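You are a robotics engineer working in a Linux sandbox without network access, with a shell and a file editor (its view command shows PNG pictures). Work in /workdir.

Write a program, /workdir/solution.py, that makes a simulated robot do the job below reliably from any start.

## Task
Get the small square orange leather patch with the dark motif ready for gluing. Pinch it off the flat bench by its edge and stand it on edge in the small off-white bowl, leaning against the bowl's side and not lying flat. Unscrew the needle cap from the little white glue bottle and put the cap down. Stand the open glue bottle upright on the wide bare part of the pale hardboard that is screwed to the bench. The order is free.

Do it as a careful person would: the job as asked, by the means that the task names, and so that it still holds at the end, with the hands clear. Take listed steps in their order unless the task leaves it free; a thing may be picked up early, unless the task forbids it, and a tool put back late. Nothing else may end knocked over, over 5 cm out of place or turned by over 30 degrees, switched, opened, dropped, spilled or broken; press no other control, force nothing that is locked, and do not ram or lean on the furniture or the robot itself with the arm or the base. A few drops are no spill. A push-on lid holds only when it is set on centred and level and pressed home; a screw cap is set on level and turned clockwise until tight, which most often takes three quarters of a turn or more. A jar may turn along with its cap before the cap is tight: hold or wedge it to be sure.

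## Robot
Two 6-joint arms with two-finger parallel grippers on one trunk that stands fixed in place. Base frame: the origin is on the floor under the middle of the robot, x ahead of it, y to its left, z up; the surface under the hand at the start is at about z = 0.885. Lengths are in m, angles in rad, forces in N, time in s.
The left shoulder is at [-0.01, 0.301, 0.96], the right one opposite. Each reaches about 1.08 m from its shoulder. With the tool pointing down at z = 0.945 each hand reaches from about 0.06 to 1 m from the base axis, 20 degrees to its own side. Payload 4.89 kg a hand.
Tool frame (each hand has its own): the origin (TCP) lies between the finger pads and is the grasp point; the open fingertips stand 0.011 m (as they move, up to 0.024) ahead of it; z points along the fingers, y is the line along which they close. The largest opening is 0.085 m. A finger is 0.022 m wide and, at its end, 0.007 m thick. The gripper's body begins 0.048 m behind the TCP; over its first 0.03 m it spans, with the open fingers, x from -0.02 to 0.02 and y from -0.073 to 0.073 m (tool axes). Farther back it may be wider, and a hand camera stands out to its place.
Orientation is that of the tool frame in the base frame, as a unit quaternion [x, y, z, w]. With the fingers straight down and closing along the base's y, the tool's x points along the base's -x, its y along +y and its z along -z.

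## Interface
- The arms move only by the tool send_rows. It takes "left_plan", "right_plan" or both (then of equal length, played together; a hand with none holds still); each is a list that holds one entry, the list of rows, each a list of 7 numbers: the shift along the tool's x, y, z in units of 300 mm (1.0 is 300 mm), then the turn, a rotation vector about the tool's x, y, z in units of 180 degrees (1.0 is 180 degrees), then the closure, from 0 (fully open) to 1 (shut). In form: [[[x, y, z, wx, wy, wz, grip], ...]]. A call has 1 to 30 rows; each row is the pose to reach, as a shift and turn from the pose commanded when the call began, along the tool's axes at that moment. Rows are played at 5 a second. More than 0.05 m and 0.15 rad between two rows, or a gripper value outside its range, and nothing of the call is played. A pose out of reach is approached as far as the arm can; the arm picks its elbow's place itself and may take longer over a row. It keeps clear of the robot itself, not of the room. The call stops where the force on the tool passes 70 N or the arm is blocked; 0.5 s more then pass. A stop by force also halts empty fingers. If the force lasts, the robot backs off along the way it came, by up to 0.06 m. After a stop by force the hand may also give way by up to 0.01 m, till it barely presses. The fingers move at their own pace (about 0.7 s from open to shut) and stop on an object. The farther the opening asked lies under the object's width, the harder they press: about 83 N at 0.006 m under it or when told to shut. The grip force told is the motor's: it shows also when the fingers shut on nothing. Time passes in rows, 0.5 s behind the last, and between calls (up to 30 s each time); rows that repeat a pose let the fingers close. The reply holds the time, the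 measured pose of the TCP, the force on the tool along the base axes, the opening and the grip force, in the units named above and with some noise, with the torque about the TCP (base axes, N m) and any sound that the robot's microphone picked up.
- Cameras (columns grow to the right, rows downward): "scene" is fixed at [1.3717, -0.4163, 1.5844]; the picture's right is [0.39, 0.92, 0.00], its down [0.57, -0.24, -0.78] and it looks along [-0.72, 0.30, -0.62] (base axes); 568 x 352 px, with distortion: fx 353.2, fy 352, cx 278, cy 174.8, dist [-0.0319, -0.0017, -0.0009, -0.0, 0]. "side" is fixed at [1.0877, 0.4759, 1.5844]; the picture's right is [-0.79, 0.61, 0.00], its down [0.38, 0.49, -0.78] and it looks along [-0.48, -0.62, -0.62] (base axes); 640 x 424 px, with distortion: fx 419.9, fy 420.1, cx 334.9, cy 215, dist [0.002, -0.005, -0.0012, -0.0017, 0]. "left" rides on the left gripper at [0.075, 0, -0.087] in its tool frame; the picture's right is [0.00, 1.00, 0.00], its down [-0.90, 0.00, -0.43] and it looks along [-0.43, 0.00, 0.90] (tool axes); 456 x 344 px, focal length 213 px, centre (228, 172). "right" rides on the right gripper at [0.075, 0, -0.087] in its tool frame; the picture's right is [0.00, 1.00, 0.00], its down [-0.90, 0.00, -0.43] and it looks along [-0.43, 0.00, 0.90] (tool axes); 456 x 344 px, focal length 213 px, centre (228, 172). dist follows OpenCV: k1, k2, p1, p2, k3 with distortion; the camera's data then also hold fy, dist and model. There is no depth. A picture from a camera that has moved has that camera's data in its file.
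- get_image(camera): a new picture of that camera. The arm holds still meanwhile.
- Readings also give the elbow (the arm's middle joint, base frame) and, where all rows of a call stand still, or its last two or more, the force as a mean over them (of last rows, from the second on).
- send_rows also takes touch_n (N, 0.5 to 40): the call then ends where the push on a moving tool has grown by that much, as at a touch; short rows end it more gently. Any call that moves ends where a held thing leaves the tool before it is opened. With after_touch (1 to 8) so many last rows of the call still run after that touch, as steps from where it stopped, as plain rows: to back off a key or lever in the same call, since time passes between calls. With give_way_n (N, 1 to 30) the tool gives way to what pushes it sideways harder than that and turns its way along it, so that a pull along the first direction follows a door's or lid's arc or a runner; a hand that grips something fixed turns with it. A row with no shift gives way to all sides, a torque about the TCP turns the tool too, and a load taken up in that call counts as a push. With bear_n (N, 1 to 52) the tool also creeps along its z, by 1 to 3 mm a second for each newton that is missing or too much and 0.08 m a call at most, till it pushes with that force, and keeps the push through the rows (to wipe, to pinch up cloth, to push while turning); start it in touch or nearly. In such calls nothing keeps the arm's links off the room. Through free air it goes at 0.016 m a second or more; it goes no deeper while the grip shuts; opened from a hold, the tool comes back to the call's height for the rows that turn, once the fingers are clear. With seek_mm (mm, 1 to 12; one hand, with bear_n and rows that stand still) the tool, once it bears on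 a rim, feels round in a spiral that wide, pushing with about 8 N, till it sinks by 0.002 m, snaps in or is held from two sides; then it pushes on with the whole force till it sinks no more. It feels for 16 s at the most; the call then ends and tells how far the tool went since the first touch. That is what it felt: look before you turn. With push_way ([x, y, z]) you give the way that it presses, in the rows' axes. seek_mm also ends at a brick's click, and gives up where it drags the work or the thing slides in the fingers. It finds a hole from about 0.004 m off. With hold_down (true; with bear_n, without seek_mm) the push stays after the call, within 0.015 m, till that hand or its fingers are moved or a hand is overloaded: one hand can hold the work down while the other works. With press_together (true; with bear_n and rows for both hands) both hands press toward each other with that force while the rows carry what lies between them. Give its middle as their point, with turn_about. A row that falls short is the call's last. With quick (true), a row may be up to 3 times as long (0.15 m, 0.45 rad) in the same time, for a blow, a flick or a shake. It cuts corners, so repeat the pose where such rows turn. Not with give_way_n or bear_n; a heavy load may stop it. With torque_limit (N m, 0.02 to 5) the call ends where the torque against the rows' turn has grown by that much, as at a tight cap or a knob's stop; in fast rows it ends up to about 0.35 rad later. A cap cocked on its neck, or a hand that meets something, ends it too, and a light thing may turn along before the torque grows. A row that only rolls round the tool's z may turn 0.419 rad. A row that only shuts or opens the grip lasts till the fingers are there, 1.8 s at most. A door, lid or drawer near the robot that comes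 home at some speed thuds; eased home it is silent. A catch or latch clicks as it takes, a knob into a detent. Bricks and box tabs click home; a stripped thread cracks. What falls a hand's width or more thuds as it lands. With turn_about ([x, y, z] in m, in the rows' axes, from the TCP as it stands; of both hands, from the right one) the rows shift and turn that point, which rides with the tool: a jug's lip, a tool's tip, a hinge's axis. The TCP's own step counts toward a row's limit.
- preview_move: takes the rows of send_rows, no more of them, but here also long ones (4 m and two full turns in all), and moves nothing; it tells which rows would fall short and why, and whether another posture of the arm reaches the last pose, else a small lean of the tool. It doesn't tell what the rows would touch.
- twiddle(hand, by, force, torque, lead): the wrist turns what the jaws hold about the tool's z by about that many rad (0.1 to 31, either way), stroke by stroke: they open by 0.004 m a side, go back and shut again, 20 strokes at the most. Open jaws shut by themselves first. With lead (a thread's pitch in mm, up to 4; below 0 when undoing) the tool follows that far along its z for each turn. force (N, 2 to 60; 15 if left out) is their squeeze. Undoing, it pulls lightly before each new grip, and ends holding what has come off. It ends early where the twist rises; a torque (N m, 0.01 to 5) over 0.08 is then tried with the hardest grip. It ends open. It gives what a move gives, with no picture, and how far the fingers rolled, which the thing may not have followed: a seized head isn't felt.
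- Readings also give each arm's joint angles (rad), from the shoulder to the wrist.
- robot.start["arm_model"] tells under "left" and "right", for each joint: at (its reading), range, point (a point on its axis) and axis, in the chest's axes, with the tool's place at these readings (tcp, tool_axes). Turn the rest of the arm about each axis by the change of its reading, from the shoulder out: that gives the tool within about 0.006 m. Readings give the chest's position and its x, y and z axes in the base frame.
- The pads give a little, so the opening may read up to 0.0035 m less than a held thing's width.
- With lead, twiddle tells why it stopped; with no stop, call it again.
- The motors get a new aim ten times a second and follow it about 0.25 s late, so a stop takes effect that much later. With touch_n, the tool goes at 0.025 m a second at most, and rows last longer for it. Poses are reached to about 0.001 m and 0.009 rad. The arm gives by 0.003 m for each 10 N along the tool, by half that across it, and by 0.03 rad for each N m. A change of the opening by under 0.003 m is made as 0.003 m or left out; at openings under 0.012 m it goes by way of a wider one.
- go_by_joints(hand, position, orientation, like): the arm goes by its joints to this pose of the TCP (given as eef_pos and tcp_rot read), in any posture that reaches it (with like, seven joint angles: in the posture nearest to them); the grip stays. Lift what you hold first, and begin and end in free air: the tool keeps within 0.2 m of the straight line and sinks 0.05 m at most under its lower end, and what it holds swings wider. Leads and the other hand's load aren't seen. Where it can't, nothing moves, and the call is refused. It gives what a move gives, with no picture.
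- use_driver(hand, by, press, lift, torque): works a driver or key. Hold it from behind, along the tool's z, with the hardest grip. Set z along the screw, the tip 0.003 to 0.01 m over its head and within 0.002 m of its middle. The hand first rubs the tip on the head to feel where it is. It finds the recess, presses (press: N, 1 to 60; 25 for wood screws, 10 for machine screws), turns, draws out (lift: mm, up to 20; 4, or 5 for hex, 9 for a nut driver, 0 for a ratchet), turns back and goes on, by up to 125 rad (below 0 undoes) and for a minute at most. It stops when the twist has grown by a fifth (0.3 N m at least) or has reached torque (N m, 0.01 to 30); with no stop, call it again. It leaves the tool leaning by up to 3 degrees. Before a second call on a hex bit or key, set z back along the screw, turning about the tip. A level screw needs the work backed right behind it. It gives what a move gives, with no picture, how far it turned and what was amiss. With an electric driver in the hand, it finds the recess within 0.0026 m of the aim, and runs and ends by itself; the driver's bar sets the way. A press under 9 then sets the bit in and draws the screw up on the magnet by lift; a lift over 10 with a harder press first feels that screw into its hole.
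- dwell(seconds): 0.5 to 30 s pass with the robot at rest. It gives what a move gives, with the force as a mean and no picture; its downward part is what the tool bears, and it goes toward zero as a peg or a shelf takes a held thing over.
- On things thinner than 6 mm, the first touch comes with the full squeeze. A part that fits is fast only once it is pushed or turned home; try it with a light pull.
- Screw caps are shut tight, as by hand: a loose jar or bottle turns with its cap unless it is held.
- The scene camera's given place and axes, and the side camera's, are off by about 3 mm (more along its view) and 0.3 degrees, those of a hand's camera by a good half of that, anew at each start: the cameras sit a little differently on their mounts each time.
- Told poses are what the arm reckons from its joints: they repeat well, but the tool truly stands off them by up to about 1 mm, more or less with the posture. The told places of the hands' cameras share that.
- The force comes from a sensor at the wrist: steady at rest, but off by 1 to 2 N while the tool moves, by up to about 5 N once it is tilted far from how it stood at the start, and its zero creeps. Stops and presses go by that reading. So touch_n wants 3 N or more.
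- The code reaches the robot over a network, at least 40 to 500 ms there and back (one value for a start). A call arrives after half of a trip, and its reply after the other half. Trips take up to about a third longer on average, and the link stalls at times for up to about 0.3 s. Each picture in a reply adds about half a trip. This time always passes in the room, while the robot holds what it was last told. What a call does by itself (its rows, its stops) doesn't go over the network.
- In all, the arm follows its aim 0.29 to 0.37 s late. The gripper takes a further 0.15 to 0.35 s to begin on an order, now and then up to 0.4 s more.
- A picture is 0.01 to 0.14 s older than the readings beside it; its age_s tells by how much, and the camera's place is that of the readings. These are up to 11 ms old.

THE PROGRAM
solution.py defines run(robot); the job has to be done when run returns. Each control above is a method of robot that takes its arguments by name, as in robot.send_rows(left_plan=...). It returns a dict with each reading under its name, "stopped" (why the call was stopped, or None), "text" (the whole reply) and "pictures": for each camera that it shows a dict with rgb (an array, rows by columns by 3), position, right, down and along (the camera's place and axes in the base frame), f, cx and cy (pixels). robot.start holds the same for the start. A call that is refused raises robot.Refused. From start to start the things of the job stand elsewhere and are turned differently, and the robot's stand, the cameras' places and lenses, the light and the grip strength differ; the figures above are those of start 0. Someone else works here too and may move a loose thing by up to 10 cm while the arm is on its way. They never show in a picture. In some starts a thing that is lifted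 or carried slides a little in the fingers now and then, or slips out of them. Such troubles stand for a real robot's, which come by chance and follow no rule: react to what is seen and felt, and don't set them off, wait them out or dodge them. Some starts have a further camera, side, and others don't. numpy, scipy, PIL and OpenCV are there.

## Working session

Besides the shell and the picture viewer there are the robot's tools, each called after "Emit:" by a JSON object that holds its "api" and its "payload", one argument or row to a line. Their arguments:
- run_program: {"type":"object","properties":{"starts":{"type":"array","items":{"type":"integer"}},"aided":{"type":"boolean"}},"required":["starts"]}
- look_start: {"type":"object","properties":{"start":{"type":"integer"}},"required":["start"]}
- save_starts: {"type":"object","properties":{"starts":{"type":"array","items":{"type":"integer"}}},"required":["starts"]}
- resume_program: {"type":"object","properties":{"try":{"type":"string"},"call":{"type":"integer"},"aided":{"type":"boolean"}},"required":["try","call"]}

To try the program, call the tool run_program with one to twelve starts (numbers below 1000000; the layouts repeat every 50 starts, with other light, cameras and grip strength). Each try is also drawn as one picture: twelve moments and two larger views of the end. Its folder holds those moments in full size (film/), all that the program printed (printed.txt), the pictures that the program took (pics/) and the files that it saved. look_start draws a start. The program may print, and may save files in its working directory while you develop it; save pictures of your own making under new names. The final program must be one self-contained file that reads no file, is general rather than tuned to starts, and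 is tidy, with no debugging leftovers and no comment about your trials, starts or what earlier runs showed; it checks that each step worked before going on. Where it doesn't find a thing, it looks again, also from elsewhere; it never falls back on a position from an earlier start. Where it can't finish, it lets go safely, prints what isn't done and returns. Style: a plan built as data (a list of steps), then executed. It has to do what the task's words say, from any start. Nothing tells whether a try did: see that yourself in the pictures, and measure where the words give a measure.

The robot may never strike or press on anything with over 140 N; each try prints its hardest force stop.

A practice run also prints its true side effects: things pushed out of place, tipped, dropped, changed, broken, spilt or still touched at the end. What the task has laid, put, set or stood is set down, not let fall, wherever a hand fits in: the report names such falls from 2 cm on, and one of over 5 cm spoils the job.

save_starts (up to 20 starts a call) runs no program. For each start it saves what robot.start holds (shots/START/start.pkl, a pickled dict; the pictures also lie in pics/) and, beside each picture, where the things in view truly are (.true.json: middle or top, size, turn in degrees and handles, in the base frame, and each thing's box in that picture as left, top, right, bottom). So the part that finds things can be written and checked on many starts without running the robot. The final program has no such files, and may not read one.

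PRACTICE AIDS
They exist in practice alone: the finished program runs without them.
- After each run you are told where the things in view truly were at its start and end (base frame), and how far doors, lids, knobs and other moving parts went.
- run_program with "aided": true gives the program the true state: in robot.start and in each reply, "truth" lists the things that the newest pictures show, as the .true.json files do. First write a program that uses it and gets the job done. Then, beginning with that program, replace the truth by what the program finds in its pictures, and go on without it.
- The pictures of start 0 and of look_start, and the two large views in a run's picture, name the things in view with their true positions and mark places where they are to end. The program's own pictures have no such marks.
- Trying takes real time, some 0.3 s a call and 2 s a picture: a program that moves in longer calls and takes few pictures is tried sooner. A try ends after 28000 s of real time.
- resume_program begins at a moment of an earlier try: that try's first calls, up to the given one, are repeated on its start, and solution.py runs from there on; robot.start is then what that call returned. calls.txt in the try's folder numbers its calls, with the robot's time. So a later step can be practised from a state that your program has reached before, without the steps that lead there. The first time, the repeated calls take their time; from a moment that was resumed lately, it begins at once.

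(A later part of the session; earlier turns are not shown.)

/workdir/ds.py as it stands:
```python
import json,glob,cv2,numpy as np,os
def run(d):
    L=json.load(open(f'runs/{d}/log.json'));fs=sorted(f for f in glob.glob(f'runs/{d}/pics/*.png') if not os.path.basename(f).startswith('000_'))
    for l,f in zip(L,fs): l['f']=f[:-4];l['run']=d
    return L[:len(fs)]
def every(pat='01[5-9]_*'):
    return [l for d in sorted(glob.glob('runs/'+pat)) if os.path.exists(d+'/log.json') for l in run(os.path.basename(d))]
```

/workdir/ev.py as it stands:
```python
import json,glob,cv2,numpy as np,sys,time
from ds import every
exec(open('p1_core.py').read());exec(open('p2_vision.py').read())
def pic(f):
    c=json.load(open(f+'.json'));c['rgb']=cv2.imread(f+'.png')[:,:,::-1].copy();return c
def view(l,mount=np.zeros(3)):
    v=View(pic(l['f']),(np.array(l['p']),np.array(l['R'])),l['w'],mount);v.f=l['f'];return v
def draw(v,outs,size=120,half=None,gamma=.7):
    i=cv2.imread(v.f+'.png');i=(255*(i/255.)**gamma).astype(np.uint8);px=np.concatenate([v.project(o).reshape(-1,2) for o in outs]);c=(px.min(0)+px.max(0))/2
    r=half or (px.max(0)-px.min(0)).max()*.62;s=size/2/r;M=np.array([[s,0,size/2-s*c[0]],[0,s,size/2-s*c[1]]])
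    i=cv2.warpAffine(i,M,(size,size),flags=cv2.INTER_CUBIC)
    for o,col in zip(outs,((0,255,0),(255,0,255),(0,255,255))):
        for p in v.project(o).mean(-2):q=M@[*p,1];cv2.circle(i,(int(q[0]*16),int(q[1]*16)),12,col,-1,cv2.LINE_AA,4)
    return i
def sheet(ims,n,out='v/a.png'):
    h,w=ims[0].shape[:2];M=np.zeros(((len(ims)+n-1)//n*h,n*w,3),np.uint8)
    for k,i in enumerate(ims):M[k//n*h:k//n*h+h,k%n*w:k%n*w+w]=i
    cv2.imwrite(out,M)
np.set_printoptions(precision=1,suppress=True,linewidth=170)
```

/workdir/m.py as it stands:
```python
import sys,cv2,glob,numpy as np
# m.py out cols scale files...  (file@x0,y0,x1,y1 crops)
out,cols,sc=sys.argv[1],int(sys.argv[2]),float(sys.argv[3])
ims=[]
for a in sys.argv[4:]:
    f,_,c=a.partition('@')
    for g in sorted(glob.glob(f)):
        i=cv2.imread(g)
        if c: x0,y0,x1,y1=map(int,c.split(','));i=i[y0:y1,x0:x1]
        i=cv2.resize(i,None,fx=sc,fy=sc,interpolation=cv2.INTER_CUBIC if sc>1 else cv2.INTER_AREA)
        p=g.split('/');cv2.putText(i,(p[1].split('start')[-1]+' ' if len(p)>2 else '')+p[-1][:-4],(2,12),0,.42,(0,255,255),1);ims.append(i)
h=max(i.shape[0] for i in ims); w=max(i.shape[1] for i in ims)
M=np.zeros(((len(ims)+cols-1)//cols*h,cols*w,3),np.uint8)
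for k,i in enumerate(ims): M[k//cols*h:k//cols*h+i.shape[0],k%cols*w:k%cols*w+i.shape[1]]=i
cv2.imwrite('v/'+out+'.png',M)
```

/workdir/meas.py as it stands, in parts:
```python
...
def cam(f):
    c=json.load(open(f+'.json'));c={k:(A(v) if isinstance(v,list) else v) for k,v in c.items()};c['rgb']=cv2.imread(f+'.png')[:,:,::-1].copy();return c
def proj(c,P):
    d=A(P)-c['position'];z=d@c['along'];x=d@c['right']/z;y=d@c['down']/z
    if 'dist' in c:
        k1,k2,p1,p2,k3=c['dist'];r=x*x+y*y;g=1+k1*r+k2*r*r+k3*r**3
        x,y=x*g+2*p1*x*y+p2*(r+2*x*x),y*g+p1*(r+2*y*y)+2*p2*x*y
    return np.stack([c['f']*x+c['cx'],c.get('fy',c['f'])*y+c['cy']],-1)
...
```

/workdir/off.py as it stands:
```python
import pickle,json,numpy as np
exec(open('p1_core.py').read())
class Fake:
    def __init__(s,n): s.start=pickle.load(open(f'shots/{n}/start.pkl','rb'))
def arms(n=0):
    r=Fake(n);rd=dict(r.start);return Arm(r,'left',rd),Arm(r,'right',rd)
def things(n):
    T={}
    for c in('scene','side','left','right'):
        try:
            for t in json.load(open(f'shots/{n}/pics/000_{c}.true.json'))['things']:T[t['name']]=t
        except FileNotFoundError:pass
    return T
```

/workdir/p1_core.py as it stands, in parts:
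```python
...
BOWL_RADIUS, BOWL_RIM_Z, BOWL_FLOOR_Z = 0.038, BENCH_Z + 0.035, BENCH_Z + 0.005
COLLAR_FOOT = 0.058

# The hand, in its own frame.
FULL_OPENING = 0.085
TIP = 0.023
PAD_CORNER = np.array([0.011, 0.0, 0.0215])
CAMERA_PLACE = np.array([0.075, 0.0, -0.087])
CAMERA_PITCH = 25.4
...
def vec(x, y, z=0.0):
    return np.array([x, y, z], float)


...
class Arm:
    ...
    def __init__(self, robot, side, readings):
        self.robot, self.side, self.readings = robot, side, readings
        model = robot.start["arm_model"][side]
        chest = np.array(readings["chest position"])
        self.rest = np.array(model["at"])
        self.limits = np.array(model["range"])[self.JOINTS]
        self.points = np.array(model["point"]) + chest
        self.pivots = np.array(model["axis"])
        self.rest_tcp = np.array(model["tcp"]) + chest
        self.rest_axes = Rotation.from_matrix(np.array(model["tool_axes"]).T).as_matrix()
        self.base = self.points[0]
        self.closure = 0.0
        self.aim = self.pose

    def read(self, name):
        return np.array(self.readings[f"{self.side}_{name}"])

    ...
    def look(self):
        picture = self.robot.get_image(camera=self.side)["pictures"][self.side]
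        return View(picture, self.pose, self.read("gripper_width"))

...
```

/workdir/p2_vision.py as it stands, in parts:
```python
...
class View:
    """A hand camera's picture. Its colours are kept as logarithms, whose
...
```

View /workdir/v/a.png

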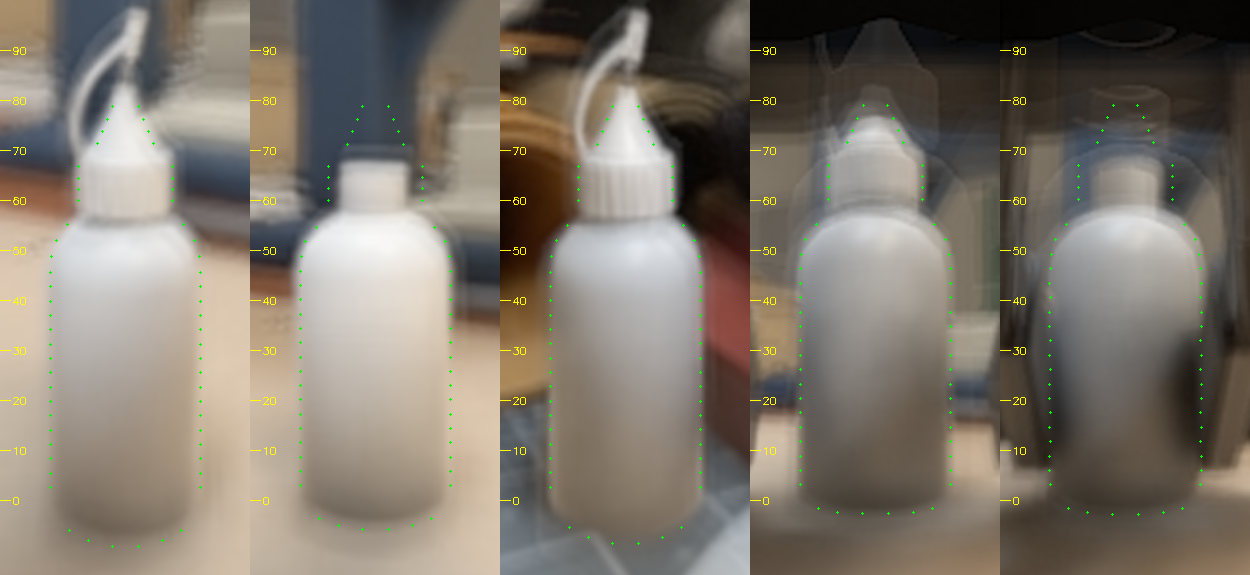

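```bash
cd /workdir
python3 - <<'E'
from off import *
T=things(0);c=np.array(T['bare hardboard']['top'])+vec(-.1725,.1075)
for k,t in T.items():
    p=np.array(t.get('centre',t.get('top')));print(k,np.round(p-[c[0],c[1],0],3),t.get('size'),t.get('yaw'))
E
python3 m.py a 2 1.25 shots/0/pics/000_scene.png shots/0/pics/000_side.png
```

```text
square leather patch [-0.07   0.112  0.886] [0.061, 0.063, 0.002] -45.0
dye dish [-0.227 -0.085  0.903] [0.076, 0.074, 0.035] 79.0
glue bottle [0.4   0.408 0.923] [0.03, 0.03, 0.066] -90.0
bare hardboard [ 0.172 -0.107  0.888] [0.18, 0.26] -90.0
lever punch ram [ 0.172 -0.358  1.066] None None
lever punch lever [ 0.2   -0.412  1.221] None None
rosette tooling stamp [ 0.137 -0.239  0.893] [0.016, 0.016, 0.11] -90.0
luggage tag blank [ 0.117 -0.497  0.887] [0.054, 0.09, 0.004] -80.0
sandpaper piece [ 0.318 -0.194  0.888] None None
```

View /workdir/v/a.png

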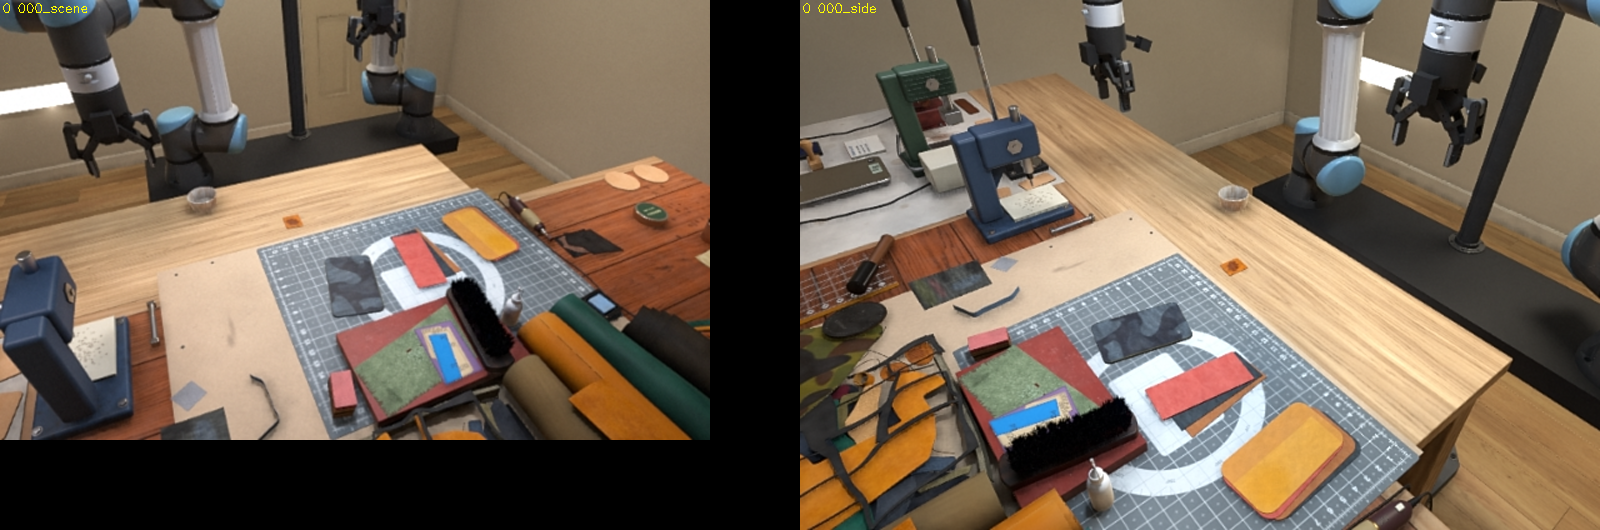

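```bash
cd /workdir && python3 - <<'E'
from meas import *
from scipy.optimize import least_squares
a,b=cam('shots/0/pics/000_scene'),cam('shots/0/pics/000_side')
r=least_squares(lambda p:np.r_[proj(a,p)-[237.6,106.4],proj(b,p)-[533.6,195]],[0,0,.8]);print(r.x,r.fun, 'radius',13/1.25/2/353*np.linalg.norm(r.x-a['position']))
E
python3 - <<'E'
import re
s=open('/workdir/p1_core.py').read()
s=s.replace('''COLLAR_FOOT = 0.058
''','''RIM_RADIUS = 0.0367
BOTTLE_WIDTH, CAP_WIDTH, CAP_FOOT = 0.030, 0.0185, 0.058
''')
s=s.replace('''TIP = 0.023
PAD_CORNER = np.array([0.011, 0.0, 0.0215])
''','''PAD_CORNER = np.array([-0.011, 0.0, 0.0215])
''')
s=s.replace('''        self.closure = 0.0
        self.aim = self.pose
''','''        self.mount = np.zeros(3)
        self.closure = 0.0
        self.aim = self.pose
        self.loaded = False
''')
s=s.replace('''        return View(picture, self.pose, self.read("gripper_width"))''','''        return View(picture, self.pose, self.read("gripper_width"), self.mount)''')
open('/workdir/p1_core.py','w').write(s)
E
```

```text
[-0.0981 -0.0066  0.7907] [ 0.2786  0.7452  0.1662 -0.5156] radius 0.025335941043220924
```

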